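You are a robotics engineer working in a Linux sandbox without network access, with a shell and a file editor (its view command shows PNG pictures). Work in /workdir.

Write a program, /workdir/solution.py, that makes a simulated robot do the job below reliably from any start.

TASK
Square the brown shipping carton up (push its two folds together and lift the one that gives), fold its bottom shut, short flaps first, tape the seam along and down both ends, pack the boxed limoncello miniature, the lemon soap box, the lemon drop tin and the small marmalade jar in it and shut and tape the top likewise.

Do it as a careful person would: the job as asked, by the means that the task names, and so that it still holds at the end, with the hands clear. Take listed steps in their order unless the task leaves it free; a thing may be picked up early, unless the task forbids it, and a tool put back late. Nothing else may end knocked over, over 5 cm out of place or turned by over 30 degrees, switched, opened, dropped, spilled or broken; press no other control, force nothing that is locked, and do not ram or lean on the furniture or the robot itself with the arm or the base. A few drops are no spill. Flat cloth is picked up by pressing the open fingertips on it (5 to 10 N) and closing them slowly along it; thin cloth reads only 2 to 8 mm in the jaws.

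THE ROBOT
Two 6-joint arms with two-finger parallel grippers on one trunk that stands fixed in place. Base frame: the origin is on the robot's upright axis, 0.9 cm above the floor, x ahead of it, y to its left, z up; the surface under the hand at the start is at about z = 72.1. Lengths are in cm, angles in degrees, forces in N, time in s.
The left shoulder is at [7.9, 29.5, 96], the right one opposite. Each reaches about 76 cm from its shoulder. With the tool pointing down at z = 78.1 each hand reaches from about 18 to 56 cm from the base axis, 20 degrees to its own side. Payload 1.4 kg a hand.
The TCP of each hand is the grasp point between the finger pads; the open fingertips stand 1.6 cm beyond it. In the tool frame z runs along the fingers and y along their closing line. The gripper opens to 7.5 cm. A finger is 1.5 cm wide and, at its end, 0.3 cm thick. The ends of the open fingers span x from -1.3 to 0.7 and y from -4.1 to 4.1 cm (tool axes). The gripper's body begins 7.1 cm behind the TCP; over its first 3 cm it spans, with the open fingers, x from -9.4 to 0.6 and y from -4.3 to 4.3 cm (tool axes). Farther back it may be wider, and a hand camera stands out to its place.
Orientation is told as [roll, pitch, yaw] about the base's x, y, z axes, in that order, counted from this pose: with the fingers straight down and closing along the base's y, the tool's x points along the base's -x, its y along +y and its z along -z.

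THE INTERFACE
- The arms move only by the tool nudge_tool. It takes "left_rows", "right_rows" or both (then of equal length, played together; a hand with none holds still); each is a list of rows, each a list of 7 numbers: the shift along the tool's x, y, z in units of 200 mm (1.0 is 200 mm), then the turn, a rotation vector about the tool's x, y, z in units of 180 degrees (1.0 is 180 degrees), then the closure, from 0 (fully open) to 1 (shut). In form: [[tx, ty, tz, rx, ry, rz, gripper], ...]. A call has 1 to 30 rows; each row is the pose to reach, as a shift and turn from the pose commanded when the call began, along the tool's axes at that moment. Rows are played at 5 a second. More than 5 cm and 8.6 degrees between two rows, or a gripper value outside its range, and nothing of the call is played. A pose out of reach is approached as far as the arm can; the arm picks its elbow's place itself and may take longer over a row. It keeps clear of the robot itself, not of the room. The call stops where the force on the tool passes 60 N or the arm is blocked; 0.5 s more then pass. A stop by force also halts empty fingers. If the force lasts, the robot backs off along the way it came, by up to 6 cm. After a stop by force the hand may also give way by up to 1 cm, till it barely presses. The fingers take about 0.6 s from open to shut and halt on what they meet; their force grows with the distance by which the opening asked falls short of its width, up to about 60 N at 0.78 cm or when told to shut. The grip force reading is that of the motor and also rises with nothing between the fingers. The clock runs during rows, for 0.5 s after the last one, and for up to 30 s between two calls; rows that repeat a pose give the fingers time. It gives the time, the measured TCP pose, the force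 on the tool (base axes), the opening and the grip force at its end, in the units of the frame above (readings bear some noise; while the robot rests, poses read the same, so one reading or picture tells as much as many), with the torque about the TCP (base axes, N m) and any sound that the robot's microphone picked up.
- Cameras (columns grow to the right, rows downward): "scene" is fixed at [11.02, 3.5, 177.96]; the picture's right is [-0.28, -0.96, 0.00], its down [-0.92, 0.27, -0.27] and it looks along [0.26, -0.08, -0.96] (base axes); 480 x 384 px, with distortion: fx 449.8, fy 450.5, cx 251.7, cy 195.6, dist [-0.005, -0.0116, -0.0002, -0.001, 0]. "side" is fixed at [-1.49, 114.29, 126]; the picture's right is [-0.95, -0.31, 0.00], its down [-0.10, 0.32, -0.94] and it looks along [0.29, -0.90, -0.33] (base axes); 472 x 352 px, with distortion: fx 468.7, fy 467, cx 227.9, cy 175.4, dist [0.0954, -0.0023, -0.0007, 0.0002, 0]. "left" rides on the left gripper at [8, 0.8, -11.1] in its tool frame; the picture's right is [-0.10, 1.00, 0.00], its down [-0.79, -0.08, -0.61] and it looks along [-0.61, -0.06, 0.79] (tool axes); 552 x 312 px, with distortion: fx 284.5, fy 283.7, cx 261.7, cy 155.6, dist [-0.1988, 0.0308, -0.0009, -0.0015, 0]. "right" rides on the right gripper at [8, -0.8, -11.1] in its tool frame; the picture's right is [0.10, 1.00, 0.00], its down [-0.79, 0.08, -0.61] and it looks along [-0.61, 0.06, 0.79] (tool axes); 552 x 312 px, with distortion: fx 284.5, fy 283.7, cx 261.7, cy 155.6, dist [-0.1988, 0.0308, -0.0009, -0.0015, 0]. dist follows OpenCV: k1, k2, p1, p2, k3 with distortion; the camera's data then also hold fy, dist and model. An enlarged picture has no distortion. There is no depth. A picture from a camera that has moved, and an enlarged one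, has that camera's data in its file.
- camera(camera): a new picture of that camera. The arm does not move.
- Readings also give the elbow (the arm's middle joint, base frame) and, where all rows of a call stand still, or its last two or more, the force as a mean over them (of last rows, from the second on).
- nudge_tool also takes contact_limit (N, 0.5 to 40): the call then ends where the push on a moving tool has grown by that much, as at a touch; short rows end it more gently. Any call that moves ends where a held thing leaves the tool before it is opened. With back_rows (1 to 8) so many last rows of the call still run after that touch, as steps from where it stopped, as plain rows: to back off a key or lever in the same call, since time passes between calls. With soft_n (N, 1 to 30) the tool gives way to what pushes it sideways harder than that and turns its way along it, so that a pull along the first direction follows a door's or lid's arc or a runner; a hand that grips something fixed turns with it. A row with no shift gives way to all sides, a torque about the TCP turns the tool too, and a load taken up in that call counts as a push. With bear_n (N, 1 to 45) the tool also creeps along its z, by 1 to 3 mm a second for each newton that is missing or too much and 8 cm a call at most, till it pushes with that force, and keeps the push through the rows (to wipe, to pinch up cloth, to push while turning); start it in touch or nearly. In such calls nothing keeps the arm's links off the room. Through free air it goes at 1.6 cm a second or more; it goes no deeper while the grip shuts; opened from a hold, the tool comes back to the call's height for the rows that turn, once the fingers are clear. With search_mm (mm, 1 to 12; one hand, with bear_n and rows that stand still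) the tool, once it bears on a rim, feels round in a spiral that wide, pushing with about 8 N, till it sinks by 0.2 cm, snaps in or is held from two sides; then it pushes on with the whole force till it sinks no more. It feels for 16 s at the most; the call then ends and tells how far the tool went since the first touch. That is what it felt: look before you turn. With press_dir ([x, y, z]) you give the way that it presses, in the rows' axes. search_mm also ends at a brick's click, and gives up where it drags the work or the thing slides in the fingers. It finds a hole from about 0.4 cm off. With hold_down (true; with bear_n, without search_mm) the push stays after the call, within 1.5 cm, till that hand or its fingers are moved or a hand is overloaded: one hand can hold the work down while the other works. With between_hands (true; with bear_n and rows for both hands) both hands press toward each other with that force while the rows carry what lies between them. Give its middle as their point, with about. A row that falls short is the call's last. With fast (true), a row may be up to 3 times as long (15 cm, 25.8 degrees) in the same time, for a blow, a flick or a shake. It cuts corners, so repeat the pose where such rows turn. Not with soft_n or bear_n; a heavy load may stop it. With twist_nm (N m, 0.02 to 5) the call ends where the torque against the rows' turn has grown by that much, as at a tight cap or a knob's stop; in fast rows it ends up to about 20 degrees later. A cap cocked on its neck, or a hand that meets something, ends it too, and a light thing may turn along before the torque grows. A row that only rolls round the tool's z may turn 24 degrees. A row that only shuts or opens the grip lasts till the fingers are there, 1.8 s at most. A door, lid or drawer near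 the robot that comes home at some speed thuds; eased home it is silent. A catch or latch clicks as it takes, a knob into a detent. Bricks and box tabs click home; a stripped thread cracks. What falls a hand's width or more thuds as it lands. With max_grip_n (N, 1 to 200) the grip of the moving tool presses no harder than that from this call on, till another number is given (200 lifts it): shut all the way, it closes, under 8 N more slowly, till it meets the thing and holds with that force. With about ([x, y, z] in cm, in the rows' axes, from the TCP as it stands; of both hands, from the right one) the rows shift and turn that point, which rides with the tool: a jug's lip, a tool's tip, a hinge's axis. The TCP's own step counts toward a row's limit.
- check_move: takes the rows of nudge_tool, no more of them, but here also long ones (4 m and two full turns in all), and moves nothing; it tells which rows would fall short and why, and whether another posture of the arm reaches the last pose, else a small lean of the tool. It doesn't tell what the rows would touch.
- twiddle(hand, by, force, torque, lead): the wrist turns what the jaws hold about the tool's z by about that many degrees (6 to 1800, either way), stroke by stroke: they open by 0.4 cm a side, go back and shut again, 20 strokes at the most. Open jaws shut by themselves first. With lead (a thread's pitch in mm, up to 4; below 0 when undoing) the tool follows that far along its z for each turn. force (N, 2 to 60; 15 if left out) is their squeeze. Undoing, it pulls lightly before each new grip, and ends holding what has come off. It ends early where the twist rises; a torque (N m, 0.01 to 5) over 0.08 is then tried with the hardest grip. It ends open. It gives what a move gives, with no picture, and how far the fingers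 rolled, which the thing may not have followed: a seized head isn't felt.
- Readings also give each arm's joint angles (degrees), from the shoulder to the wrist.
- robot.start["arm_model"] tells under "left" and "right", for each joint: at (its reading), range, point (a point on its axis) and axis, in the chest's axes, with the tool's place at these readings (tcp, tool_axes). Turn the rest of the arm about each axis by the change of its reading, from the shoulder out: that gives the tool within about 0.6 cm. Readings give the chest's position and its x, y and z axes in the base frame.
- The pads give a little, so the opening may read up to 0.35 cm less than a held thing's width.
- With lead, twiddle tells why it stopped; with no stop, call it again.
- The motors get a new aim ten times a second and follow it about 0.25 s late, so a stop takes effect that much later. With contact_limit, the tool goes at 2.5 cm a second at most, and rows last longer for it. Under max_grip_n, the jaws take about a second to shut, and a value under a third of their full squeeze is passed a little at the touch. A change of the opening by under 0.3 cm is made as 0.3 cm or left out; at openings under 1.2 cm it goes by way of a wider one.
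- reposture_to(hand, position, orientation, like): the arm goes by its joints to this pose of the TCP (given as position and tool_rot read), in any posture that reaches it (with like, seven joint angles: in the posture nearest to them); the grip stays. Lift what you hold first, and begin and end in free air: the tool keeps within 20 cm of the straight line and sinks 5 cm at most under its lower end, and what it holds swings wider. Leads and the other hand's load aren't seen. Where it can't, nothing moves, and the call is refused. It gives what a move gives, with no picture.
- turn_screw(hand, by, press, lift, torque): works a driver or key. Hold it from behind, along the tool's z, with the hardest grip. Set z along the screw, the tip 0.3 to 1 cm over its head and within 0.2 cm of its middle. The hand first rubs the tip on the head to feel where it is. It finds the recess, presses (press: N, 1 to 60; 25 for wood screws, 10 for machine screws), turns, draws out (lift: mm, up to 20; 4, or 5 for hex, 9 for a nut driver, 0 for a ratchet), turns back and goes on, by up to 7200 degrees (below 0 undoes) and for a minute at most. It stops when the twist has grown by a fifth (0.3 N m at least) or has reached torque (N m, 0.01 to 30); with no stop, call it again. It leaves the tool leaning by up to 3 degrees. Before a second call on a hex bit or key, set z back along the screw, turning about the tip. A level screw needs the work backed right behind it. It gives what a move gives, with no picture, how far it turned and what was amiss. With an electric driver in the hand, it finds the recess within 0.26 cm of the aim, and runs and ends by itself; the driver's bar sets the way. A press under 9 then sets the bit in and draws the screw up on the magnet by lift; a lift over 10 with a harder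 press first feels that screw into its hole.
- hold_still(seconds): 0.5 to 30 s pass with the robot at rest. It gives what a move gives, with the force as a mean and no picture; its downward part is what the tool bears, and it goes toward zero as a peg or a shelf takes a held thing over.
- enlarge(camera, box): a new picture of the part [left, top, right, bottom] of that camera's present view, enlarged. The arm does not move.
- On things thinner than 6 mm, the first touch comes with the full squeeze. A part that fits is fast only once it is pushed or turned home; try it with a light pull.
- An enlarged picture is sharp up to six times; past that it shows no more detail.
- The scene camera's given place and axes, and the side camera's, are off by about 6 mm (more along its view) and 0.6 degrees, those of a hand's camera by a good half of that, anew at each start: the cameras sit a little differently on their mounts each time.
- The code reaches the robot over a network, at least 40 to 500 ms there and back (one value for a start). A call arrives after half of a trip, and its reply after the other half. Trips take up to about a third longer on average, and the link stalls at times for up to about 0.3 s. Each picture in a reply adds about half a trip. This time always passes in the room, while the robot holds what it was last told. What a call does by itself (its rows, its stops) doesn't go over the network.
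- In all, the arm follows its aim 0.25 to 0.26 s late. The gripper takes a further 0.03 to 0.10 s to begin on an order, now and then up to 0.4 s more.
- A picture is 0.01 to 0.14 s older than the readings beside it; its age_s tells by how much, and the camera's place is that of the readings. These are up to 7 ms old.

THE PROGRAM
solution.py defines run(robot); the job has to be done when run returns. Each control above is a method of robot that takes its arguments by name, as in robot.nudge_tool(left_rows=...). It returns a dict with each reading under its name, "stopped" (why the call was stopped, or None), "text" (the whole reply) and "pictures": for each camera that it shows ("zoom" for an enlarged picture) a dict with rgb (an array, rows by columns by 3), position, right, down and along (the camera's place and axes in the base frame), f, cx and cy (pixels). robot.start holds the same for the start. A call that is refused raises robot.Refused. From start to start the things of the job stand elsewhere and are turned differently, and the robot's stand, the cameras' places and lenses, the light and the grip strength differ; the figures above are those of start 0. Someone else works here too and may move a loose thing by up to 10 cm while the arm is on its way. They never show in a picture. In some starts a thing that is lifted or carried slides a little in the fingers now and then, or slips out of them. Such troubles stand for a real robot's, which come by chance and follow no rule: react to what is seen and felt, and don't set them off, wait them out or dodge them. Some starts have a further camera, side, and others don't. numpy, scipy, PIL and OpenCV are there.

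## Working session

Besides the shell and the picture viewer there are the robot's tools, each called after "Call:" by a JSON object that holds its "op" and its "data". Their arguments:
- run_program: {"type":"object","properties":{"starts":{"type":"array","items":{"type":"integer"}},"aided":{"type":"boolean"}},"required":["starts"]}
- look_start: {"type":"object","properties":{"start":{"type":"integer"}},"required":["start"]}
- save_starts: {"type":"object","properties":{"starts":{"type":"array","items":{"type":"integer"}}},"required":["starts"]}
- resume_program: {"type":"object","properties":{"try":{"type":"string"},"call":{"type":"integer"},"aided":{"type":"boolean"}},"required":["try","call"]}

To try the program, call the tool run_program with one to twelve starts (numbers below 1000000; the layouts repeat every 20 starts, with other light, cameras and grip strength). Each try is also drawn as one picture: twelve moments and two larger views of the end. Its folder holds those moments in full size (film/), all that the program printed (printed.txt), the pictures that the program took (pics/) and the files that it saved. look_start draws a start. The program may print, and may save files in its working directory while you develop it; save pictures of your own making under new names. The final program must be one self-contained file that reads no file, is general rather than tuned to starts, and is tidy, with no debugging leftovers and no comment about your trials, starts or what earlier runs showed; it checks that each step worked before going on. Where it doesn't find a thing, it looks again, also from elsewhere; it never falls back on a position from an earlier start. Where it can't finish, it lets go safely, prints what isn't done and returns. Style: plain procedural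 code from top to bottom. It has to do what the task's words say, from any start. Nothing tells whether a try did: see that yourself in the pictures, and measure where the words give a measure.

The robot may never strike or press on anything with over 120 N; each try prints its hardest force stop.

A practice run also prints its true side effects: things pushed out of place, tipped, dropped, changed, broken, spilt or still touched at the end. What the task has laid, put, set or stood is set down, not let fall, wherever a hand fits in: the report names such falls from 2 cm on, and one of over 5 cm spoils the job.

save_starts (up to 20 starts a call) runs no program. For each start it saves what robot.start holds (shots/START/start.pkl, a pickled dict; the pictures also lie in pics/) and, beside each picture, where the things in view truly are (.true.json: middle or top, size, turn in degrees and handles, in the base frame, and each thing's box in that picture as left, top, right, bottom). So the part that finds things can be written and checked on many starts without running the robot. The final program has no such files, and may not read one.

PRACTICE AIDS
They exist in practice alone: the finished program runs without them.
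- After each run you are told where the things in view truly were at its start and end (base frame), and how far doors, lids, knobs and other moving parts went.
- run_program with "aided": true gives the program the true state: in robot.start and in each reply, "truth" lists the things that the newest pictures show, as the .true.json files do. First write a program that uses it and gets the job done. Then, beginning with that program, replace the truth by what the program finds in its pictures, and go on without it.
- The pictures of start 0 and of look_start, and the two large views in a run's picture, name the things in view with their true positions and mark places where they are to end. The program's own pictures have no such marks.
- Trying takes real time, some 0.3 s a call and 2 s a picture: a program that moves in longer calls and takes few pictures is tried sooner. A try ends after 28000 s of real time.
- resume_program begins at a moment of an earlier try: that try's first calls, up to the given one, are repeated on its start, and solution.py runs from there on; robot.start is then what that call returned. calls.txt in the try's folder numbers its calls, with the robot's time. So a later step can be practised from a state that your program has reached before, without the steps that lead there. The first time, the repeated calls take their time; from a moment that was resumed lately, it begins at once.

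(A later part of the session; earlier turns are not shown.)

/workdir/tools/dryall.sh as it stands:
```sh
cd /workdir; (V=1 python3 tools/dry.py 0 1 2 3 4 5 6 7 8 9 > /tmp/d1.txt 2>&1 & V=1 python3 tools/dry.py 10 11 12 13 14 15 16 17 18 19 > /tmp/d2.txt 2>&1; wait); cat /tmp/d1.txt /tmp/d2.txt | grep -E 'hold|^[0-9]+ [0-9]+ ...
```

```bash
cd /workdir && cat tools/dry.py; cat src/base.py
```

```text
import os,sys,traceback
os.environ['PARTS']='base plan see spot find survey square handle tape close pack main dev'
exec(open('/workdir/tools/lib.py').read()); exec(open('/workdir/tools/sim.py').read())
def see_carton(*a,**k):
    park(*HANDS)
    d=S.pop('did','')
    if d.startswith('carry') and V: say('   ',d)
_tp=taping_place
def taping_place(e):
    p=_tp(e); say(fm(p,0),'%.1f/%.0f'%CAND[-1][2:4],end=' '); return p
_tr=transfer
def transfer(hand,name,place,start,end,wary):
    G=S['poses'][name]; R=G[:3,:3].T@start[:3,:3]
    b=[x for k,t in S['things'].items() if k!=name for x in t]
    m=[merits(hand,raised(hand,T[None],r),enough=1.5,opening=o,boxes=b,touching=True,partner=False)[0] for T,r,o in ((start,(0,3,7),7.5),(end,(0,5,10),GOODS[name][1]+1))]
    if os.environ.get('P'): say('%s.%s(%.1f %.1f p%.0f t%.0f)'%(name[:3],hand[0],*m,math.degrees(math.atan2(R[2,0],-R[2,2])),math.degrees(math.asin(R[2,1]))),end=' ')
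    return _tr(hand,name,place,start,end,wary)
def see_close(*a): return True
def see_thing(n): park(*HANDS)
_gap=gap
def gap(hand):
    f=sys._getframe(1)
    return GOODS[f.f_locals['name']][1] if f.f_code.co_name=='transfer' else GUN_HANDLE if f.f_code.co_name in ('take_gun','swing_gun') else 0.25 if f.f_code.co_name=='carry_carton' else _gap(hand)
say=print; V=int(os.environ.get('V',0))
if not V: print=nothing
for s in map(int,sys.argv[1:]):
    world(s); S['gun home']=S['poses']['gun']; S['verbose']=V; t=time.time()
    C=bench_frame(); note_carton(*opened(bench_pose(squaring_place(vec(*C[:2,3],heading(C[:3,0])))[0]),90)); err=''
    for st in STEPS[2:]:
        try: st[1](*st[2:])
        except Exception as e:
            err='FAILED '+repr(e)+' < '.join('%s:%d'%(f.name,f.lineno) for f in traceback.extract_tb(e.__traceback__)[:0:-1]); break
    say(s,'%.0fs'%(time.time()-t),S['robot'].n,' '.join('%s.%s(%.1f,%.0f)'%(w,h[0],f,r) for w,h,f,r in LOG if (f<0.4+9*(w=='bend' and 'B' in os.environ) or r<7) and w!='squaring_hands'),err,flush=True)
import itertools
import math

import cv2
import numpy as np
from scipy import ndimage, optimize
from scipy.spatial.transform import Rotation

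HANDS = ('left', 'right')
SIDE = {'left': 1.0, 'right': -1.0}
FEET = {hand: np.array([6, 30 * SIDE[hand], 96]) for hand in HANDS}
UP = np.array([0.0, 0.0, 1.0])
FINGERS_DOWN = np.diag([-1.0, 1.0, -1.0])
FULL_GAP, BENCH_HEIGHT = 7.5, 72.6
S = {}


class Failed(Exception):
    """A step could not be done."""


class Slipped(Failed):
    """What a hand held has left it."""


# ---------------------------------------------------------------- poses

def vec(*a):
    return np.array(a, float)


def unit(v):
    v = np.asarray(v, float)
    return v / (np.linalg.norm(v) + 1e-12)


def rot(axis, degrees):
    return cv2.Rodrigues(unit(axis) * math.radians(degrees))[0]


def rotvec(R):
    return np.degrees(Rotation.from_matrix(R).as_rotvec())


def from_rotvec(v):
    return cv2.Rodrigues(np.radians(np.asarray(v, float)))[0]


def pose(p=(0, 0, 0), R=np.eye(3)):
    """A 4 x 4 pose, or a stack of them."""
    T = np.zeros(np.broadcast_shapes(np.shape(p)[:-1], np.shape(R)[:-2]) + (4, 4))
    T[..., :3, :3], T[..., :3, 3], T[..., 3, 3] = R, p, 1
    return T


def inv(T):
    return pose(-T[:3, :3].T @ T[:3, 3], T[:3, :3].T)


def at(T, p):
    return np.asarray(p, float) @ T[:3, :3].T + T[:3, 3]


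def shifted(T, d):
    return pose(T[:3, 3] + d, T[:3, :3])


def turned(T, point, axis, degrees):
    R = rot(axis, degrees)
    return pose(point + R @ (T[:3, 3] - point), R @ T[:3, :3])


def axes(z, x):
    """Rotation whose z is given and whose x is as near as possible to the given one."""
    z = unit(z)
    x = unit(np.asarray(x, float) - z * np.dot(x, z))
    return np.column_stack([x, np.cross(z, x), z])


def down(yaw=0.0):
    return rot(UP, yaw) @ FINGERS_DOWN


def heading(v):
    return math.degrees(math.atan2(v[1], v[0]))


def toward(degrees):
    return vec(math.cos(math.radians(degrees)), math.sin(math.radians(degrees)), 0)


def wrap(a, period=360.0):
    return (a + period / 2) % period - period / 2


def between(A, B, t):
    return pose(A[:3, 3] * (1 - t) + B[:3, 3] * t, A[:3, :3] @ from_rotvec(t * rotvec(A[:3, :3].T @ B[:3, :3])))


def apart(A, B):
    return np.linalg.norm(A[:3, 3] - B[:3, 3]), np.linalg.norm(rotvec(A[:3, :3].T @ B[:3, :3]))


# ---------------------------------------------------------------- the arms

JOINT_RANGE = np.array([[-148, 173], [-88, 118], [24, 175], [-88, 88], [2, 178], [-118, 118]], float)
UPPER_ARM, FOREARM, ELBOW_OFFSET, WRIST_LINK = 26.4, 25.22, 13.76, 7.4
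JOINT_STIFFNESS = vec(80, 80, 80, 10, 10, 10)
MOST_LAG, MOST_GIVE = vec(4, 4, 4, 12, 12, 8), 32
TIP = vec(0.5, 0, 1.6)
SAG = vec(0, 0.8, 0.6, 4.8, 4.4, 0)
WRIST_IN_TOOL = vec(-4.4, 0, -16.63)


def solve_arm(hand, T):
    """Joint angles, the least room to a joint's end (degrees) and points of the arm, for one tool pose or many."""
    side, foot = SIDE[hand], FEET[hand] + S['shifts'][hand]
    x, y, z = T[..., :3, 0], T[..., :3, 1], T[..., :3, 2]
    wrist = T[..., :3, 3] + T[..., :3, :3] @ WRIST_IN_TOOL
    azimuth = np.arctan2(wrist[..., 1] - foot[1], wrist[..., 0] - foot[0])
    out = np.stack([np.cos(azimuth), np.sin(azimuth), 0 * azimuth], -1)
    across = np.stack([-out[..., 1], out[..., 0], out[..., 2]], -1)

    def way(angle):
        return out * np.sin(angle)[..., None] + UP * np.cos(angle)[..., None]

    lean = np.arcsin(np.clip((z * across).sum(-1), -1, 1))
    pitch = np.arctan2((z * out).sum(-1), z[..., 2]) % (2 * math.pi)
    shoulder = foot + 2 * out
    bend = wrist - WRIST_LINK * way(pitch)
    r, h = ((bend - shoulder) * out).sum(-1), bend[..., 2] - foot[2]
    span = np.hypot(r, h)
    knee = np.arccos(np.clip((span ** 2 - UPPER_ARM ** 2 - FOREARM ** 2) / (2 * UPPER_ARM * FOREARM), -1, 1))
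    lift = np.arctan2(r, h) - np.arctan2(FOREARM * np.sin(knee), UPPER_ARM + FOREARM * np.cos(knee))
    back = way(pitch + math.pi / 2)
    roll = np.arctan2((back * y).sum(-1), (back * x).sum(-1))
    knee = knee + math.radians(ELBOW_OFFSET)
    q = np.degrees(np.stack([-side * azimuth, lift, knee, pitch - lift - knee, math.pi / 2 + side * lean, side * roll], -1))
    ends = JOINT_RANGE + np.abs(S['offsets'][hand])[:, None] * (1, -1)
    room = np.minimum(np.minimum(q - ends[:, 0], ends[:, 1] - q).min(-1), 6 * (UPPER_ARM + FOREARM - span))
    elbow = shoulder + UPPER_ARM * way(lift)
    crook = elbow + 6 * way(lift + knee - math.pi / 2) + 3 * way(lift + knee)
    return q, room, np.stack([shoulder, elbow, crook, bend, bend - 5.5 * back, wrist - 6 * back, wrist], -2)


ARM_CHAIN = np.array([(1 - t) * np.eye(7)[a] + t * np.eye(7)[b] for a, b, ts in (
    (0, 1, (0.4, 0.6, 0.8, 1)), (2, 3, (0, 0.2, 0.4, 0.6, 0.8, 1)), (4, 5, (0.3, 1)), (5, 6, (1,))) for t in ts])
ARM_RADII = vec(3.8, 3.8, 4, 4.8, 4.2, 3.6, 3.4, 3.4, 3.6, 4.2, 3, 3.7, 3.5)
PLATE = (pose((4, 0, 82.2)), vec(12, 42, 3.3))


FINGER = np.array([(0.45, 1.4, 0.2), (0.3, 0, 0.3), (-1, 0, 0.3), (-1.8, -0.9, 0.4), (0.1, -1.8, 0.55), (-2.6, -1.8, 0.55), (-0.1, -2.8, 0.7),
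                   (-3.6, -2.8, 0.7), (-0.3, -3.8, 0.9), (-2.3, -3.8, 0.9), (-4.6, -3.8, 0.9), (-6.3, -5, 1), (-0.5, -6, 1.2), (-3, -6, 1.2),
                   (-5.6, -6, 1.2), (-8.2, -6.2, 1.2)])
PALM = 2 * len(FINGER)


def hand_balls(hand, opening):
    """Balls (tool frame, with radius) that cover the hand: the fingers from their tips on, then from PALM on the rest."""
    balls = [(x, s * (opening / 2 + 0.8 * r), z, r) for x, z, r in FINGER for s in (1, -1)]
    balls += [(x, y, -7.8, 1.2) for x in (-0.5, -4.4, -8.3) for y in (-3.4, 0, 3.4)]
    balls += [(-4.4, 0, -10.5, 3.1), (-4.4, 0, -13.5, 3.1), (-8, 0, -9.8, 1.6)]
    balls += [(x, 0.8 * SIDE[hand], -12.4, r) for x, r in ((1, 0.9), (3.5, 0.9), (6, 0.9), (9, 2.0))]
    return np.array(balls)


def arm_balls(hand, T, opening, held=None):
    """Room to the joints' ends, and middles and radii of balls that cover hand, load and arm."""
    _, room, points = solve_arm(hand, T)
    local = hand_balls(hand, opening)
    if held is not None:
        local = np.vstack([local, held])
    middles = local[:, :3] @ np.swapaxes(T[..., :3, :3], -1, -2) + T[..., None, :3, 3]
    return room, np.concatenate([middles, ARM_CHAIN @ points], -2), np.r_[local[:, 3], ARM_RADII]


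def ball_distances(a, b):
    return np.sqrt(np.abs((a ** 2).sum(-1)[..., None] + (b ** 2).sum(-1)[..., None, :] - 2 * a @ np.swapaxes(b, -1, -2).copy()))


def box_distance(points, box):
    """How far points are outside a box (pose, half sizes); inside it, below zero."""
    T = np.asarray(box[0], points.dtype)[..., None, :3, :]
    x, y, z = (points[..., k] - T[..., k, 3] for k in range(3))
    a, b, c = (np.abs(x * T[..., 0, k] + y * T[..., 1, k] + z * T[..., 2, k]) - float(box[1][k]) for k in range(3))
    return np.sqrt(np.maximum(a, 0) ** 2 + np.maximum(b, 0) ** 2 + np.maximum(c, 0) ** 2) + np.minimum(np.maximum(np.maximum(a, b), c), 0)


def tool_pose(hand, q):
    """The tool pose at these joint angles, for one set or many."""
    side = SIDE[hand]
    q = np.radians(q)[..., None]
    out = np.cos(q[..., 0, :]) * vec(1, 0, 0) - side * np.sin(q[..., 0, :]) * vec(0, 1, 0)
    across = np.cross(UP, out)
    upper, fore, link = [out * np.sin(a) + UP * np.cos(a) for a in (
        q[..., 1, :], q[..., 1:3, :].sum(-2) - math.radians(ELBOW_OFFSET), q[..., 1:4, :].sum(-2))]
    wrist = FEET[hand] + S['shifts'][hand] + 2 * out + UPPER_ARM * upper + FOREARM * fore + WRIST_LINK * link
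    z = link * np.sin(q[..., 4, :]) - side * across * np.cos(q[..., 4, :])
    back = np.cross(across, link)
    x = back * np.cos(q[..., 5, :]) - side * np.cross(z, back) * np.sin(q[..., 5, :])
    R = np.stack([x, np.cross(z, x), z], -1)
    return pose(wrist - R @ WRIST_IN_TOOL, R)


def eased(hand, T):
    """The poses, with the fingers tilted away from the shoulder as far as it takes to reach them with room to spare."""
    out = (T[..., :3, 3] - FEET[hand]) * vec(1, 1, 0)
    axis = np.cross(out, UP) / np.linalg.norm(out, axis=-1, keepdims=True)
    for _ in range(5):
        tilt = np.clip(0.5 * (9 - solve_arm(hand, T)[1]), 0, 6)[..., None] * axis
        T = pose(T[..., :3, 3], Rotation.from_rotvec(tilt.reshape(-1, 3), degrees=True).as_matrix().reshape(T[..., :3, :3].shape) @ T[..., :3, :3])
    return T


def jacobian(hand, q, point):
    """How far a point of the tool moves (m) for a radian of each joint."""
    T = tool_pose(hand, q[..., None, :] + np.eye(7, 6) * math.degrees(1e-3))
    places = T[..., :3, :3] @ point + T[..., :3, 3]
    return (places[..., :6, :] - places[..., 6:, :]) * 10


def joint_errors(hand, q):
    """How far the joints truly are from what their motors read: by their offsets and by the weight of the hand."""
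    return S['offsets'][hand] - SAG * jacobian(hand, q, vec(-3, 0, -10))[..., 2]


def corrected(hand, T):
    """The true pose for one that the motors read."""
    q = solve_arm(hand, pose(S['shifts'][hand]) @ T)[0]
    return tool_pose(hand, q + joint_errors(hand, q))


def as_read(hand, T):
    """What the motors read at a true pose."""
    q = solve_arm(hand, T)[0]
    return pose(-S['shifts'][hand]) @ tool_pose(hand, q - joint_errors(hand, q))


def balls_as_read(hand, T, opening=None):
    """The arm's balls where the robot takes them to be when it keeps clear of itself."""
    _, middles, radii = arm_balls(hand, pose(S['shifts'][hand]) @ as_read(hand, T), opening or S['gap'][hand])
    return middles - S['shifts'][hand], radii


def arms_apart(left, right):
    (ours, radii), (theirs, _) = balls_as_read('left', left), balls_as_read('right', right)
    return (ball_distances(ours, theirs) - radii - radii[:, None]).min((-2, -1))


def within_range(hand, q):
    return tool_pose(hand, np.clip(q, *(JOINT_RANGE + (np.abs(S['offsets'][hand]) + 2)[:, None] * (1, -1)).T))


def off_plate(hand, T):
    """Whether the arm keeps off the plate that it stands on, both truly and as its motors read."""
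    _, middles, radii = arm_balls(hand, T, S['gap'][hand])
    return (box_distance(np.array([middles, balls_as_read(hand, T)[0]]), PLATE) - radii).min((0, -1)) >= S['leeway']


def reachable(hand, T):
    return (solve_arm(hand, T)[1] >= 1) & off_plate(hand, T)


def within_reach(hand, path):
    """The nearest poses that the arm can take."""
    T = np.array(path)
    for k in range(7):
        T[:, :3, 3] += np.outer(~off_plate(hand, T), (0.5 * (k > 2), 0, 0.5))
        T = within_range(hand, solve_arm(hand, T)[0])
    if np.abs(T - path).max() > 4 or not reachable(hand, T).all():
        print('   unreachable', *[(fm(T[:3, 3]), fm(solve_arm(hand, T)[0], 0), '%.0f' % solve_arm(hand, T)[1]) for T in path if not reachable(hand, T)][-1:])  #dev
        raise Failed('the %s hand cannot reach where it should go' % hand)
    return T


def utmost(hand, T, *pushes):
    """The aim under which the soft arm, held at T, exerts as much as it can of these (force, point of the tool) pairs; and that share."""
    q = solve_arm(hand, T)[0]
    give = np.degrees(sum(jacobian(hand, q, point) @ push for push, point in pushes) / JOINT_STIFFNESS)
    whole = np.linalg.norm([give[..., 1:4].sum(-1), np.abs(give[..., 0]) + np.abs(give[..., 4]), give[..., 5]], axis=0)
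    share = MOST_GIVE / np.maximum(np.maximum(whole, 1.3 * np.abs(give).max(-1)), MOST_GIVE)
    while True:
        aim = within_range(hand, q + share[..., None] * give)
        too_much = (share > 0) & ~reachable(hand, aim)
        if not too_much.any():
            return aim, share
        share = np.maximum(share - 0.1 * too_much, 0)


def pressing(hand, T, *pushes):
    return utmost(hand, T, *pushes)[0]


def note(reply):
    """Keeps the readings of a reply."""
    if 'left_position' in reply:
        S['reading'] = reply
    S['heard'] = S.get('heard', '') + str(reply.get('heard') or '')
    return reply


def read_pose(hand):
    r = S['reading']
    turn = Rotation.from_euler('xyz', r[hand + '_tool_rot'], degrees=True).as_matrix()
    return pose(r[hand + '_position'], turn @ FINGERS_DOWN)


def measured(hand):
    return corrected(hand, read_pose(hand))


def gap(hand):
    return S['reading'][hand + '_finger_gap']


def grip_force(hand):
    return S['reading'][hand + '_finger_force']


def falls_short(reply):
    return 'short by' in reply['text']


def take_bearings(hand):
    """Makes the pose that a hand is in its commanded pose."""
    S['aim'][hand], S['sent'][hand] = measured(hand), read_pose(hand)
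    try:
        note(S['robot'].reposture_to(hand=hand, position=S['reading'][hand + '_position'], orientation=S['reading'][hand + '_tool_rot']))
    except S['robot'].Refused as refusal:
        print('The', hand, 'arm stays as it is:', refusal)


def load_missing(hand):
    return S['held'][hand] is not None and min(gap(hand), grip_force(hand)) < 1.2


def check_loads():
    """A thing that has only settled in the fingers is gripped again after a moment; otherwise it has slipped out."""
    for hand in filter(load_missing, HANDS):
        note(S['robot'].hold_still(seconds=1.5))
        if load_missing(hand):
            S['held'][hand], S['lost at'] = None, measured(hand)
            raise Slipped('a thing slipped out of the %s hand' % hand)


def play(paths, gaps=None, **options):
    """Plays tool poses (base frame, five a second)."""
    count = max(len(p) for p in paths.values())
    gaps = {hand: (gaps or {}).get(hand, S['gap'][hand]) for hand in paths}
    paths = {hand: within_reach(hand, path)[np.minimum(np.arange(count), len(path) - 1)] for hand, path in paths.items()}
    for first in range(0, count, 30):
        aims, rows = {hand: path[first:first + 30] for hand, path in paths.items()}, {}
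        for hand, aim in aims.items():
            steps = inv(S['sent'][hand]) @ as_read(hand, aim)
            closure = np.full(len(aim), np.clip(1 - gaps[hand] / FULL_GAP, 0, 1))
            rows[hand + '_rows'] = np.column_stack([steps[:, :3, 3] / 20, rotvec(steps[:, :3, :3]) / 180, closure]).tolist()
        if arms_apart(*(aims.get(hand, S['aim'][hand]) for hand in HANDS)).min() < 8 and falls_short(S['robot'].check_move(**rows)):
            raise Failed('the arms would meet')
        for hand, aim in aims.items():
            S['aim'][hand], S['sent'][hand], S['gap'][hand] = aim[-1], as_read(hand, aim[-1]), gaps[hand]
        reply = note(S['robot'].nudge_tool(**rows, **options))
        if reply['stopped'] or falls_short(reply):
            for hand in paths:
                S['aim'][hand], S['sent'][hand] = measured(hand), read_pose(hand)
                if not reply['stopped']:
                    take_bearings(hand)
            if "robot's body" in reply['text'] and S['leeway'] < 2.5:
                S['leeway'] += 0.5
            elif 'left the tool' not in reply['text']:
                raise Failed('a hand met something')
            check_loads()
            done = first + min(np.linalg.norm(aim - S['aim'][hand], axis=(1, 2)).argmin() for hand, aim in aims.items())
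            return move(wait=2, **{hand: list(path[done:]) for hand, path in paths.items()})
        check_loads()


def move(speed=15.0, turn_speed=40.0, gaps=None, wait=0, options=None, **goals):
    """Takes one hand or both together along straight lines through the given poses."""
    goals = {hand: g if isinstance(g, list) else [g] for hand, g in goals.items()}
    paths = {hand: [] for hand in goals}
    last = {hand: S['aim'][hand] for hand in goals}
    for k in range(max(len(g) for g in goals.values())):
        ends = {hand: g[min(k, len(g) - 1)] for hand, g in goals.items()}
        lengths = [apart(last[hand], ends[hand]) for hand in goals]
        n = max(1, *(math.ceil(max(d * 5 / speed, a * 5 / turn_speed) - 1e-6) for d, a in lengths))
        for hand in goals:
            paths[hand] += [between(last[hand], ends[hand], (i + 1) / n) for i in range(n)]
        last = ends
    for hand in goals:
        paths[hand] += [last[hand]] * wait
    play(paths, gaps, **(options or {}))


def follow(speed=6.0, hindrance=99.0, **paths):
    """Goes through the poses one by one, aiming ahead by what the soft joints last fell short; gives up if a hand stays so far above."""
    lag = {hand: np.zeros(6) for hand in paths}
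    for step in zip(*paths.values()):
        move(speed, **{hand: within_range(hand, solve_arm(hand, T)[0] + lag[hand]) for hand, T in zip(paths, step)})
        for hand, T in zip(paths, step):
            lag[hand] = np.clip(solve_arm(hand, S['aim'][hand])[0] - solve_arm(hand, measured(hand))[0], -MOST_LAG, MOST_LAG)
            if measured(hand)[2, 3] > T[2, 3] + hindrance:
                return False
    return True


def grip(wait=3, options=None, **gaps):
    play({hand: [S['aim'][hand]] * wait for hand in gaps}, gaps, **(options or {}))


def release(hand, opening, way_out):
    """Lets the arm go slack, so that it won't jump, then opens the jaws and draws the hand away."""
    move(speed=6, **{hand: between(S['aim'][hand], measured(hand), 0.8)})
    S['held'][hand] = None
    grip(**{hand: min(opening, FULL_GAP)})
    move(speed=8, options={'max_grip_n': 200}, **{hand: list(way_out)})


def begin(robot):
    S.clear()
    S['robot'] = robot
    note(robot.start)
    S['offsets'], S['shifts'] = dict.fromkeys(HANDS, np.zeros(6)), dict.fromkeys(HANDS, np.zeros(3))
    S['mounts'] = {camera: np.eye(4) for camera in HANDS + ('scene',)}
    S['sent'] = {hand: read_pose(hand) for hand in HANDS}
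    S['aim'] = {hand: measured(hand) for hand in HANDS}
    S['gap'] = {hand: FULL_GAP for hand in HANDS}
    S['held'] = {hand: None for hand in HANDS}
    S.update(things={}, poses={}, sizes={}, looks={}, folds={}, table=BENCH_HEIGHT, taped=None, slippery=False, leeway=1.6)
```

```bash
cd /workdir && sed -i 's/^def see_thing(n): park/def see_thing(n,*a,**k): park/' tools/dry.py && cat src/tape.py
```

```text
# ---------------------------------------------------------------- the tape gun

ROLLER, ROLLER_RADIUS, ROLLER_GIVE, GUN_WEIGHT, GUN_MIDDLE = vec(10.6, -6.15, 2.9), 1.2, 0.45, 4.7, vec(-1, -0.5, 2.5)
GUN_BALLS = np.array([(*(2.8 * toward(a))[:2], 2.9, 3.1) for a in range(0, 360, 45)] + [(x, -2.75, 2.9, 1.8) for x in (-11, -14, -17.3)]
                     + [(6.5, -3.5, 2.9, 2.2)])
GUN_NOSE = np.array([(10.3, y, z, 2) for y in (-3, -6) for z in (1.5, 4.3)])
GUN_HANDLE, HOLD, END_WALL, LEGS = 2.2, 28, (LENGTH + BOARD) / 2 + ROLLER_RADIUS, {'bottom': 5.8, 'top': 4.7}
GUN_GRIP = placed((-7.2, -2.75, 0.9), rot((0, 1, 0), -20) @ down(180))


def gun_at(point, way, pitch):
    """The gun's pose with its roller at a point, heading this way, its handle tilted forward from upright."""
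    R = axes(np.cross(UP, way), -UP * math.cos(math.radians(pitch)) - way * math.sin(math.radians(pitch)))
    return placed(point, R, ROLLER)


def swing_gun(goal, wary):
    """Takes the gun by its handle from behind and slides it over the bench."""
    G = S['poses']['gun']
    grips = [placed((x, -2.75, 1.2 + abs(tilt) / 30), rot((0, 1, 0), -lean) @ rot((1, 0, 0), tilt) @ down()) for x in (-9, -12) for lean in range(0, 51, 10)
             for tilt in range(-28, 29, 7)]
    way = [shifted(G, 7 * UP)] + [between(G, goal, t) for t in np.linspace(0, 1, 5)] + [shifted(goal, 7 * UP)]
    paths = np.array(way) @ np.array(grips)[:, None]
    paths[:, (0, -1)] = eased('right', paths[:, (0, -1)])
    path = list(paths[choose('right', paths, -4 * np.abs(paths[:, 1, 2, 1]), 2, opening=6, boxes=boxes_but('gun'), touching=True)[0]])
    travel('right', path[0], 6)
    if wary and not see_close('right', 'gun'):
        return
    move(right=path[1], speed=6, wait=1)
    grip(right=0, wait=7, options={'max_grip_n': 14})
    rise = (measured('right')[2, 3] - path[1][2, 3]) * UP
    if -0.6 < gap('right') - GUN_HANDLE < 1.3 and rise[2] < 2:
        follow(right=[shifted(T, rise + UP) for T in path[1:-1] + path[-2:-1]] + [shifted(path[-2], rise)])
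        note_thing('gun', goal)
    release('right', 6, [eased('right', shifted(measured('right'), 6 * UP))])


def tip_gun_over(stance):
    """A fingertip pushes a gun that has landed on its edge back on to its side."""
    F, side = S['poses']['gun'], 2 - stance
    way = np.array([turned(F, at(F, (0, 2.9 * side, 0)), F[:3, 0], -side * angle) for angle in (0, 0, 14, 28, 42)])
    boxes = [(way @ GUN_STANCES[stance] @ T, vec(*half)) for T, half in BULK['gun']]
    S['things']['gun'] = [(T[0], half) for T, half in boxes]
    points = [at(T, (0, -side * off, 9.5)) for T, off in zip(way, (5.5, 3, 3, 3, 3))]
    paths = placed(points, slanted(range(0, 360, 15), range(0, 81, 10), range(0, 360, 30)))
    k, merit = choose('right', paths, 0, 2, opening=0.1, boxes=boxes_but('gun') + boxes, touching=True)
    print('   tip over', stance, '%.1f' % merit)  #dev
    travel('right', paths[k, 0], 0.1)
    move(speed=5, wait=4, right=list(paths[k, 1:]))


def see_gun(reach=15):
    """Finds the gun, and sees to it that it lies on its side."""
    for _ in range(3):
        see_thing('gun', reach)
        if S['looks']['gun'] == 0:
            return
        if S['looks']['gun'] != 2:
            tip_gun_over(S['looks']['gun'])
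    raise Failed('the tape gun lies on the wrong face')


def bearing(G, push=(0, 0, 0)):
    """The right hand's aim that holds the gun in this pose and pushes so with its roller."""
    return pressing('right', G @ GUN_GRIP, (GUN_WEIGHT * UP, at(inv(GUN_GRIP), GUN_MIDDLE)), (push, at(inv(GUN_GRIP), ROLLER)))


def gun_move():
    """The least shift and turn of the gun after which the right hand can take its handle with the camera to the front."""
    G = S['poses']['gun']
    moves = grid_of(range(-24, 5, 2), range(-12, 13, 2), range(-70, 81, 10))
    places = bench_pose((*G[:2, 3], heading(G[:3, 0])) + moves)
    room = room_for(places, GUN_BALLS[:, :3], 1 - np.minimum(GUN_BALLS[:, 0], 0), 'gun')
    bonus = np.minimum(room - 5, 0) - np.linalg.norm(moves * (1, 1, 0.08), axis=1) / 20 - 0.4 * moves.any(1)
    paths = np.stack([places @ pose(rise * UP) @ GUN_GRIP for rise in (0, 8)], 1)
    k = choose('right', paths, bonus, 2.2, opening=7, boxes=boxes_but('gun'), touching=True, partner=False)[0]
    if S.get('verbose') and moves[k].any(): print('   gun move', moves[k], 'room %.1f' % room[k])  #dev
    return moves[k].any(), places[k]


def note_gun_held(balls):
    S['held']['right'] = np.column_stack([at(inv(GUN_GRIP), balls[:, :3]), balls[:, 3]])


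def carry_gun(G):
    """Takes the gun through free air to a pose; here its nose, too, has to keep clear of all things."""
    note_gun_held(np.vstack([GUN_BALLS, GUN_NOSE]))
    way = route('right', measured('right'), G @ GUN_GRIP, 5)
    note_gun_held(GUN_BALLS)
    move(speed=22, right=[bearing(T @ inv(GUN_GRIP)) for T in way])


def take_gun():
    for attempt in range(6):
        see_gun()
        needed, G = gun_move()
        if needed:
            swing_gun(G, attempt < 2)
            continue
        travel('right', shifted(G, 7 * UP) @ GUN_GRIP, 7)
        if attempt > 2 or see_close('right', 'gun'):
            move(right=G @ GUN_GRIP, speed=6, wait=2)
            grip(right=0, wait=5)
            print('   gun grip', gap('right'))  #dev
            if abs(gap('right') - GUN_HANDLE) < 0.6:
                del S['things']['gun']
                note_gun_held(GUN_BALLS)
                return move(right=[bearing(shifted(G, z * UP)) for z in (1, 7)], speed=8, wait=2)
            release('right', 7, [shifted(G, 7 * UP) @ GUN_GRIP])
    raise Failed('the tape gun cannot be taken')


def put_gun_back():
    for attempt in range(4):
        see_gun()
        distance, angle = apart(S['poses']['gun'], S['gun home'])
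        if distance < 2.5 + attempt / 2 and angle < 15 + 3 * attempt:
            return
        swing_gun(S['gun home'], attempt < 1)
    raise Failed('the tape gun is not back in its place')


def lay_gun():
    """Lays the gun back where it was taken."""
    G = S['poses']['gun']
    carry_gun(shifted(G, 7 * UP))
    move(right=[bearing(shifted(G, 0.5 * UP)), G @ GUN_GRIP], speed=3, wait=2)
    release('right', 7, [shifted(G, 7 * UP) @ GUN_GRIP])
    note_thing('gun', G)


def gun_over(end, ahead, rise):
    """The gun's pose with its roller so far along the seam from the middle, and so far above it."""
    return gun_at(seam_point(end, -ahead, rise), -S['carton'][:3, 0], np.interp(ahead, (-12, -7, 10.5, 12), (13, 18, 44, 54)))


def roller_now():
    return at(measured('right') @ inv(GUN_GRIP), ROLLER)


def rips_heard():
    """The tape rips every two centimetres or so as it comes off the roll, and snaps when it is cut."""
    return S['heard'].split('snap')[0].count('rip')


def roll(end, first, last, normal, push):
    """Presses the roller on a face of the carton and rolls it to a place or over the face's edge; tells how deep it ran."""
    miss, depths = np.zeros(3), []
    for place in np.linspace(first, last, 2 + int(math.dist(first, last) / 1.4)):
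        G, near_edge = gun_over(end, *place), abs(place[0]) > 9.5 and place[1] > -1.5
        if near_edge and 'rip' not in S['heard']:
            break
        move(right=bearing(shifted(G, miss), -(5 if near_edge else push) * normal), speed=4, wait=1)
        short = at(G, ROLLER) - roller_now()
        depths.append(short @ normal)
        miss = np.clip(miss + 0.6 * (short - normal * depths[-1]), -2.5, 2.5)
        if near_edge and depths[-1] > np.median(depths) + 1:
            break
        if depths[-1] > 3:
            S['slippery'] = True
            move(right=bearing(shifted(G, 3 * normal)), speed=4)
            raise Failed('the carton gives way to the tape gun')
    return np.median(depths)


def best_hold(end, holds, bonus, stations, opening):
    """Of these poses, the one in which the left hand presses best while the gun passes these stations."""
    mates = np.array([gun_over(end, *station) @ GUN_GRIP for station in stations])
    shut = (S['carton'], S['angle'], {**S['folds'], **{(wall, end): 90 for wall in WALLS}})
    merit = merits('left', holds[:, None].repeat(len(mates), 1), bonus, opening=opening, touching=True, partner=mates, **surroundings([shut]))
    best = np.argsort(-merit)[:400]
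    aims, share = utmost('left', holds[best], (-HOLD * UP, TIP))
    k = np.argmax(merit[best] + 7 * share + 3 * np.minimum(arms_apart(aims[:, None], mates).min(1) - 7, 0))
    if S.get('verbose'): print('   hold %.1f share %.2f aim %.1f real %.1f' % (merit[best[k]] - bonus[best[k]], share[k], arms_apart(aims[k], mates).min(), 3 + clearance('left', holds[[best[k]] * len(mates)], opening, [], partner=mates)[1].min()), fm(solve_arm('left', holds[best[k]])[0], 0))  #dev
    return holds[best[k]], shut


def hold_shut(end):
    """The open fingers of the left hand, one on either side of the seam, press both long flaps down."""
    K = S['carton']
    turns = np.array([rot(UP, spin) @ rot(K[:3, 2], lean) @ axes(-UP, side * K[:3, 0]) for side in (1, -1) for lean in range(-50, 51, 5)
                      for spin in (0, -12, 12)])
    holds = placed([seam_point(end, along, 0.2) for along in (-3, -4.5)], turns).reshape(-1, 4, 4)
    bonus = -2 * holds[:, 2, 2] - np.abs(holds[:, :3, 1] @ K[:3, 0]) + np.tile((0.3, 0), len(turns))
    T, shut = best_hold(end, holds, bonus, [(-END_WALL, 1.2), (-7, 1.2)], FULL_GAP)
    travel('left', eased('left', shifted(T, 9 * UP)), FULL_GAP)
    move(speed=4, left=eased('left', shifted(T, 4 * UP)))
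    for push in (7, 14, 21, HOLD):
        height = np.clip(at(measured('left'), TIP)[2] - at(T, TIP)[2] - 2, 0, 2)
        move(speed=5, wait=1, left=pressing('left', shifted(T, height * UP), (-push * UP, TIP)))
    note_carton(*shut)
    return T


def hold_aside(end):
    """The closed fingers of the left hand press the carton down beside the way of the gun."""
    spots = [seam_point(end, along) + 6 * np.cross(UP, S['carton'][:3, 0]) for along in (-5, -2, 1, 4)]
    holds = placed(spots, edgewise(slanted(range(-170, -49, 8), range(20, 69, 8), range(0, 360, 10)), 0.58)).reshape(-1, 4, 4)
    T = best_hold(end, holds, -2 * holds[:, 2, 2], ((-7, 1.2), (-3, 1.2), (2, 1.2), (7, 1.2), (12, 1.2), (12.5, -5)), 0.1)[0]
    travel('left', eased('left', shifted(T, 3 * UP)), 0.1)
    move(left=[T] + [pressing('left', T, (-push * UP, TIP)) for push in (8, HOLD)], speed=5, wait=2)
    return T


def cutting(end, tilt):
    """The gun's pose at the end of its run, tilted on to its blade."""
    G = gun_over(end, END_WALL, -LEGS[end])
    return turned(G, at(G, ROLLER), np.cross(UP, S['carton'][:3, 0]), tilt)


def tape_seam(end):
    """Runs the gun up one end wall, along the seam and down the other wall, and cuts the tape; tells whether all of it took."""
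    hold, way, top, leg = hold_shut(end), -S['carton'][:3, 0], ROLLER_RADIUS, -LEGS[end]
    carry_gun(gun_over(end, -END_WALL - 3, -4))
    S['heard'] = ''
    for push in (4.8, 7) if S['slippery'] else (6.3, 9.5):
        move(right=bearing(gun_over(end, -END_WALL, leg)), speed=4)
        depth = roll(end, (-END_WALL, leg), (-END_WALL, top), -way, push)
        if 'rip' in S['heard']:
            break
        move(right=bearing(gun_over(end, -END_WALL - 2, -3)), speed=4)
    else:
        raise Failed('the end of the tape does not stick')
    S['heard'] = S['heard'].split('snap')[-1]
    first_leg = rips_heard()
    note_carton(shifted(S['carton'], np.clip(depth - ROLLER_GIVE, -1, 1.5) * way), S['angle'])
    roll(end, (np.clip((roller_now() - S['carton'][:3, 3]) @ way + 0.8, -9.2, -7.2), top), (-7, top), UP, max(push, 8))
    move(left=[hold, shifted(hold, 4 * way + 6 * UP)], speed=8)
    hold, before = hold_aside(end), rips_heard()
    roll(end, (-6, top), (10.3, top), UP, max(push, 8))
    seam, drop = rips_heard() - before, seam_point(end, 0, top)[2] - roller_now()[2]
    below_edge = -2 - np.clip(drop, 0, 1)
    corner = (10.6, top), (END_WALL, top), (END_WALL + 0.7, 0), (END_WALL + 0.4, below_edge)
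    move(right=[bearing(gun_over(end, *place)) for place in (corner if drop < 2 else corner[-1:])], speed=4)
    before = rips_heard() - (drop >= 2)
    roll(end, (END_WALL, below_edge), (END_WALL, leg), way, push)
    if rips_heard() == before + 1:
        roll(end, (END_WALL, leg - 0.4), (END_WALL, leg - 0.7), way, push)
    last_leg = rips_heard() - before
    for tilt in (26, 32, 38):
        move(right=[bearing(cutting(end, a), -4 * way) for a in (0, tilt)], speed=4, turn_speed=15, wait=2)
        if 'snap' in S['heard']:
            break
    move(right=[bearing(shifted(cutting(end, tilt), back * way)) for back in (0, 4)], speed=4)
    move(left=[hold, eased('left', shifted(hold, 5 * UP))], speed=8)
    print('   tape', first_leg, seam, last_leg, 'snap' in S['heard'], tilt, push)  #dev
    return min(first_leg, last_leg) >= 2 and seam >= 6 and 'snap' in S['heard']


def tape_shows(end):
    """Whether the seam is of a warmer colour than the flaps beside it or else gleams, nearly all along."""
    view = look('scene', S['carton'][:3, 3])
    spots = at(S['carton'], grid_of(np.linspace(-9, 9, 9), ENDS[end] * HEIGHT / 2, (-6, -5, 5, 6, -0.5, 0, 0.5)))
    cues = np.array([sample(view[cue], project(view, spots)[0]) for cue in ('warmth', 'light')]).reshape(2, 9, -1)
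    contrast = (np.median(cues[..., 4:], 2) - np.median(cues[..., :4], 2)).max(0)
    print('   seam', fm(contrast, 1))  #dev
    return (contrast > 0.08).sum() >= 8
```

```bash
cd /workdir && (time timeout 575 bash tools/dryall.sh) 2>&1 | tail -40
```

```text
real	5m34.321s
user	10m49.200s
sys	0m8.861s
```

```bash
cd /workdir && tail -8 /tmp/d1.txt | cut -c1-300; cat tools/sim.py | head -70
```

```text
   squaring place (44 -10 -116) 7.2 room 3.4; now (31 -10 -13) -50.8
    carry r 1.4 2-9 to (44 -10 -131)
(45 -15 -45) 8.1/35     carry r 0.2 0-9 to (45 -15 -45)
(45 -15 -45) 8.1/35 (45 -15 -45) 8.1/35 8 33s 163 bend.r(1.2,7) bend.r(0.6,6) FAILED KeyError('gun')see_gun:56 < take_gun:95 < tape_end:88
   squaring place (44 -12 -110) 4.9 room 0.9; now (28 -12 -11) -58.1
    carry r 0.7 2-8 to (44 -12 -125)
(44 -15 -46) 7.4/35     carry r 0.3 0-9 to (44 -15 -46)
(44 -15 -46) 7.4/35 (44 -15 -46) 7.4/35 9 33s 162  FAILED KeyError('gun')see_gun:56 < take_gun:95 < tape_end:88
"""stand-in world for planning tests: exec after lib.py"""
import inspect as _i
LOG=[]
def _who():
    f=sys._getframe(2)
    while f.f_code.co_name in('choose','choose_pair','best_hand','<dictcomp>','<listcomp>'): f=f.f_back
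    return f.f_code.co_name
def dbg_choice(hand,path,settings):
    room,free=clearance(hand,path,**settings); CAND.append((_who(),hand,free.min(),room.min(),path[0]))
CAND=[]
_travel=travel
def travel(hand,goal,*a,**kw):
    c=[(sum(apart(goal,x[4]))-0.01*min(x[2],x[3]/6),x) for x in CAND if x[1]==hand]
    if c and min(k for k,x in c)<20:
        LOG.append(min(c,key=lambda k:k[0])[1][:4]); CAND[:]=[x for x in CAND if x[1]!=hand and x[0] in('push_flaps','lay_carton','bend_over')]
    _travel(hand,goal,*a,**kw)
class Ideal:
    def __init__(s,st): s.start=st; s.n=0
    def __getattr__(s,n):
        def c(**k):
            s.n+=1; r=dict(s.start); r['text']='clock'; r['heard']='rip'+' snap'*(sys._getframe(3).f_locals.get('tilt',0)>0)
            for h in HANDS:
                T=S['sent'][h]; r[h+'_position']=list(T[:3,3]); r[h+'_tool_rot']=list(Rotation.from_matrix(T[:3,:3]@FINGERS_DOWN).as_euler('xyz',degrees=True)); r[h+'_finger_gap']=S['gap'][h]
            return r
        return c
def nothing(*a,**k): return ''
shot=true_carton=checkpoint=fl=dbg=look=nothing
def see_carton(*a,**k): return S['carton']
def see_flat_carton(*a,**k): park(*HANDS)
def seek(name,*a,**k): return S['poses'][name]
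def world(s,things=True):
    V,T,L=survey_of(s); S['robot']=Ideal(S['robot'].start); TRUTH.clear(); TRUTH.update(T); z=S['table']=L['ctr'][2]; LOG.clear()
    F,(yaw,d)=pickle.load(open(f'/workdir/tools/sv{s}.pkl','rb')); S['edge']=toward(yaw),d
    S['sizes']=dict(GOODS)
    if things:
        for n in GOODS: note_thing(n,true_good(n))
        for n in ('leaflet','board'): note_thing(n,F[n])
        note_thing('gun',gun0() if 'blue tape gun' in TRUTH else F['gun'])
    note_carton(*opened(pose(L['ctr'],rot(UP,L['yaw'])),2)); park(*HANDS)
def top_view(extra=()):
    im=np.full(MAP.shape[:2]+(3,),255,np.uint8); n,d=S['edge']; t=np.cross(UP,n); cv2.line(im,mp(d*n+100*t),mp(d*n-100*t),(255,0,255),1)
    for y in (30,-30): cv2.circle(im,mp((6,y)),105,(0,200,0),1)
    for b in boxes_but('carton')+[PLATE]: cv2.polylines(im,[cv2.convexHull(np.array([mp(p) for p in at(b[0],CUBE*b[1])]))],True,(0,0,0),1)
    for pts,c in extra: cv2.polylines(im,[cv2.convexHull(np.array([mp(p) for p in pts]))],True,c,1)
    return im
def tape_shows(e): return True
_n=[0]
def rips_heard(): _n[0]+=9; return _n[0]
look_at_legs=nothing
check_loads=nothing
def grip_force(h): return 5
_roller_now=roller_now
def roller_now():
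    f=sys._getframe(1)
    return at(f.f_locals['G'],ROLLER) if f.f_code.co_name=='roll' else _roller_now()
glance_at=nothing
```

```bash
cd /workdir && sed -i "s/^def see_thing(n,\*a,\*\*k): park(\*HANDS)/def see_thing(n,*a,**k): park(*HANDS); S['looks'][n]=0/" tools/dry.py && (timeout 400 python3 tools/dry.py 2 > /tmp/a.txt 2>&1 & timeout 400 python3 tools/dry.py 17 > /tmp/b.txt 2>&1; wait); cat /tmp/a.txt /tmp/b.txt | cut -c1-400
```

```text
(39 -22 -54) 5.4/25 (39 -22 -54) 5.4/25 (39 -22 -54) 5.4/25 (39 -21 -50) 1.0/17 (39 -21 -50) 1.0/17 2 57s 675 lay_carton.r(0.1,6) bend.r(0.2,28) 
(45 -15 -45) 7.6/34 (45 -15 -45) 7.6/34 (45 -15 -45) 7.6/34 (48 -13 -42) 4.1/30 (48 -13 -42) 4.1/30 17 63s 730 lay_carton.r(-0.1,10) bend.r(0.2,23) 
```

```bash
cd /workdir && cat src/main.py; cat exp/all.py
```

```text
# ---------------------------------------------------------------- the job

def get_ready():
    """Finds all things, and calibrates arms and cameras on the flat carton."""
    see_flat_carton(on_bench((40, -20)), 40, 1)
    survey()
    place_flat_carton(4)
    calibrate()
    survey()
    S['gun home'] = S['poses']['gun']


def let_go(hands=HANDS):
    """Lays back what the hands hold and takes them clear of everything."""
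    for hand in hands:
        T = measured(hand)
        away = eased(hand, shifted(T, (0, SIDE[hand], 3)) @ pose((0, 0, -4))) if clearance(hand, T)[1] < 4 else T
        if S['held'][hand] is None:
            release(hand, gap(hand) + 2, [away])
        else:
            move(speed=6, **{hand: [T, away]})
    park(*(hand for hand in HANDS if S['held'][hand] is None))
    if S['held']['right'] is not None and 'gun' not in S['things']:
        lay_gun()
    elif any(load is not None for load in S['held'].values()):
        set_down(*S['taken'])
    park(*HANDS)


def take_stock():
    """Sees how the carton stands after a step was broken off, and where the gun lies if it has slipped."""
    K = S['carton']
    flaps = [(wall, end) for wall in WALLS for end in ENDS if ENDS[end] * K[2, 1] > 0.9 and S['folds'].get((wall, end), 0) < 75]
    see_carton(spread=2.5, angle_spread=3 if S['folds'] else 30, flaps=flaps)
    if 'gun' not in S['things']:
        G = pose(on_bench(at(S['lost at'] @ inv(GUN_GRIP), GUN_MIDDLE)))
        S['poses']['gun'], S['things']['gun'] = G, [(G, vec(25, 25, 10))]
        see_gun(30)


STEPS = (('find the things', get_ready), ('square the carton', square_up), ('fold the bottom shut', shut_bottom),
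         ('tape the bottom', tape_end, 'bottom'), ('pack the goods', pack_goods), ('fold the top shut', shut_top),
         ('tape the top', tape_end, 'top'), ('put the tape gun back', put_gun_back))


def managed(step, *details):
    """Does a step and tells whether it worked."""
    try:
        step(*details)
    except (Failed, S['robot'].Refused) as trouble:
        print('Trouble:', trouble)
        print(whence(trouble)); look()  #dev
        return False
    return True


def accomplished(step, *details):
    """Tries a step up to five times, letting go and looking at the carton after each failure."""
    for _ in range(5):
        if managed(step, *details):
            return True
        free = any(managed(let_go, hands) for hands in (HANDS, HANDS[::-1], HANDS))
        if not (free and (step is get_ready or managed(take_stock))):
            break
    return False


def run(robot):
    begin(robot)
    dev_begin(robot, STATE)  #dev
    for k, (_, *step) in enumerate(STEPS):
        if k < S.get('step', 0): continue  #dev
        if not accomplished(*step):
            print('Not done:', ', '.join(name for name, *_ in STEPS[k:]))
            return
        S['step'] = k + 1; checkpoint(str(k + 1))  #dev
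    managed(let_go)
    print('The carton is packed, and taped at both ends.')
#use base plan see spot find survey square handle tape close pack main dev
whole_job = run
SEE_LEGS = True
def run(robot):
    import sys, contextlib
    with open('log.txt', 'w', buffering=1) as f, contextlib.redirect_stdout(f):
        try: whole_job(robot)
        except Exception as e: print('CRASH', repr(e), whence(e))
    lines = open('log.txt').read().split('\n')
    print('\n'.join(l[:150] for l in lines if l.startswith(('Trouble', 'CRASH', 'Not done', 'The carton'))))
```

```bash
cd /workdir && python3 tools/build.py exp/all.py && (nohup bash tools/dryall.sh > /tmp/dry.txt 2>&1 &) ; wc -l solution.py
```

```text
2727 solution.py
```

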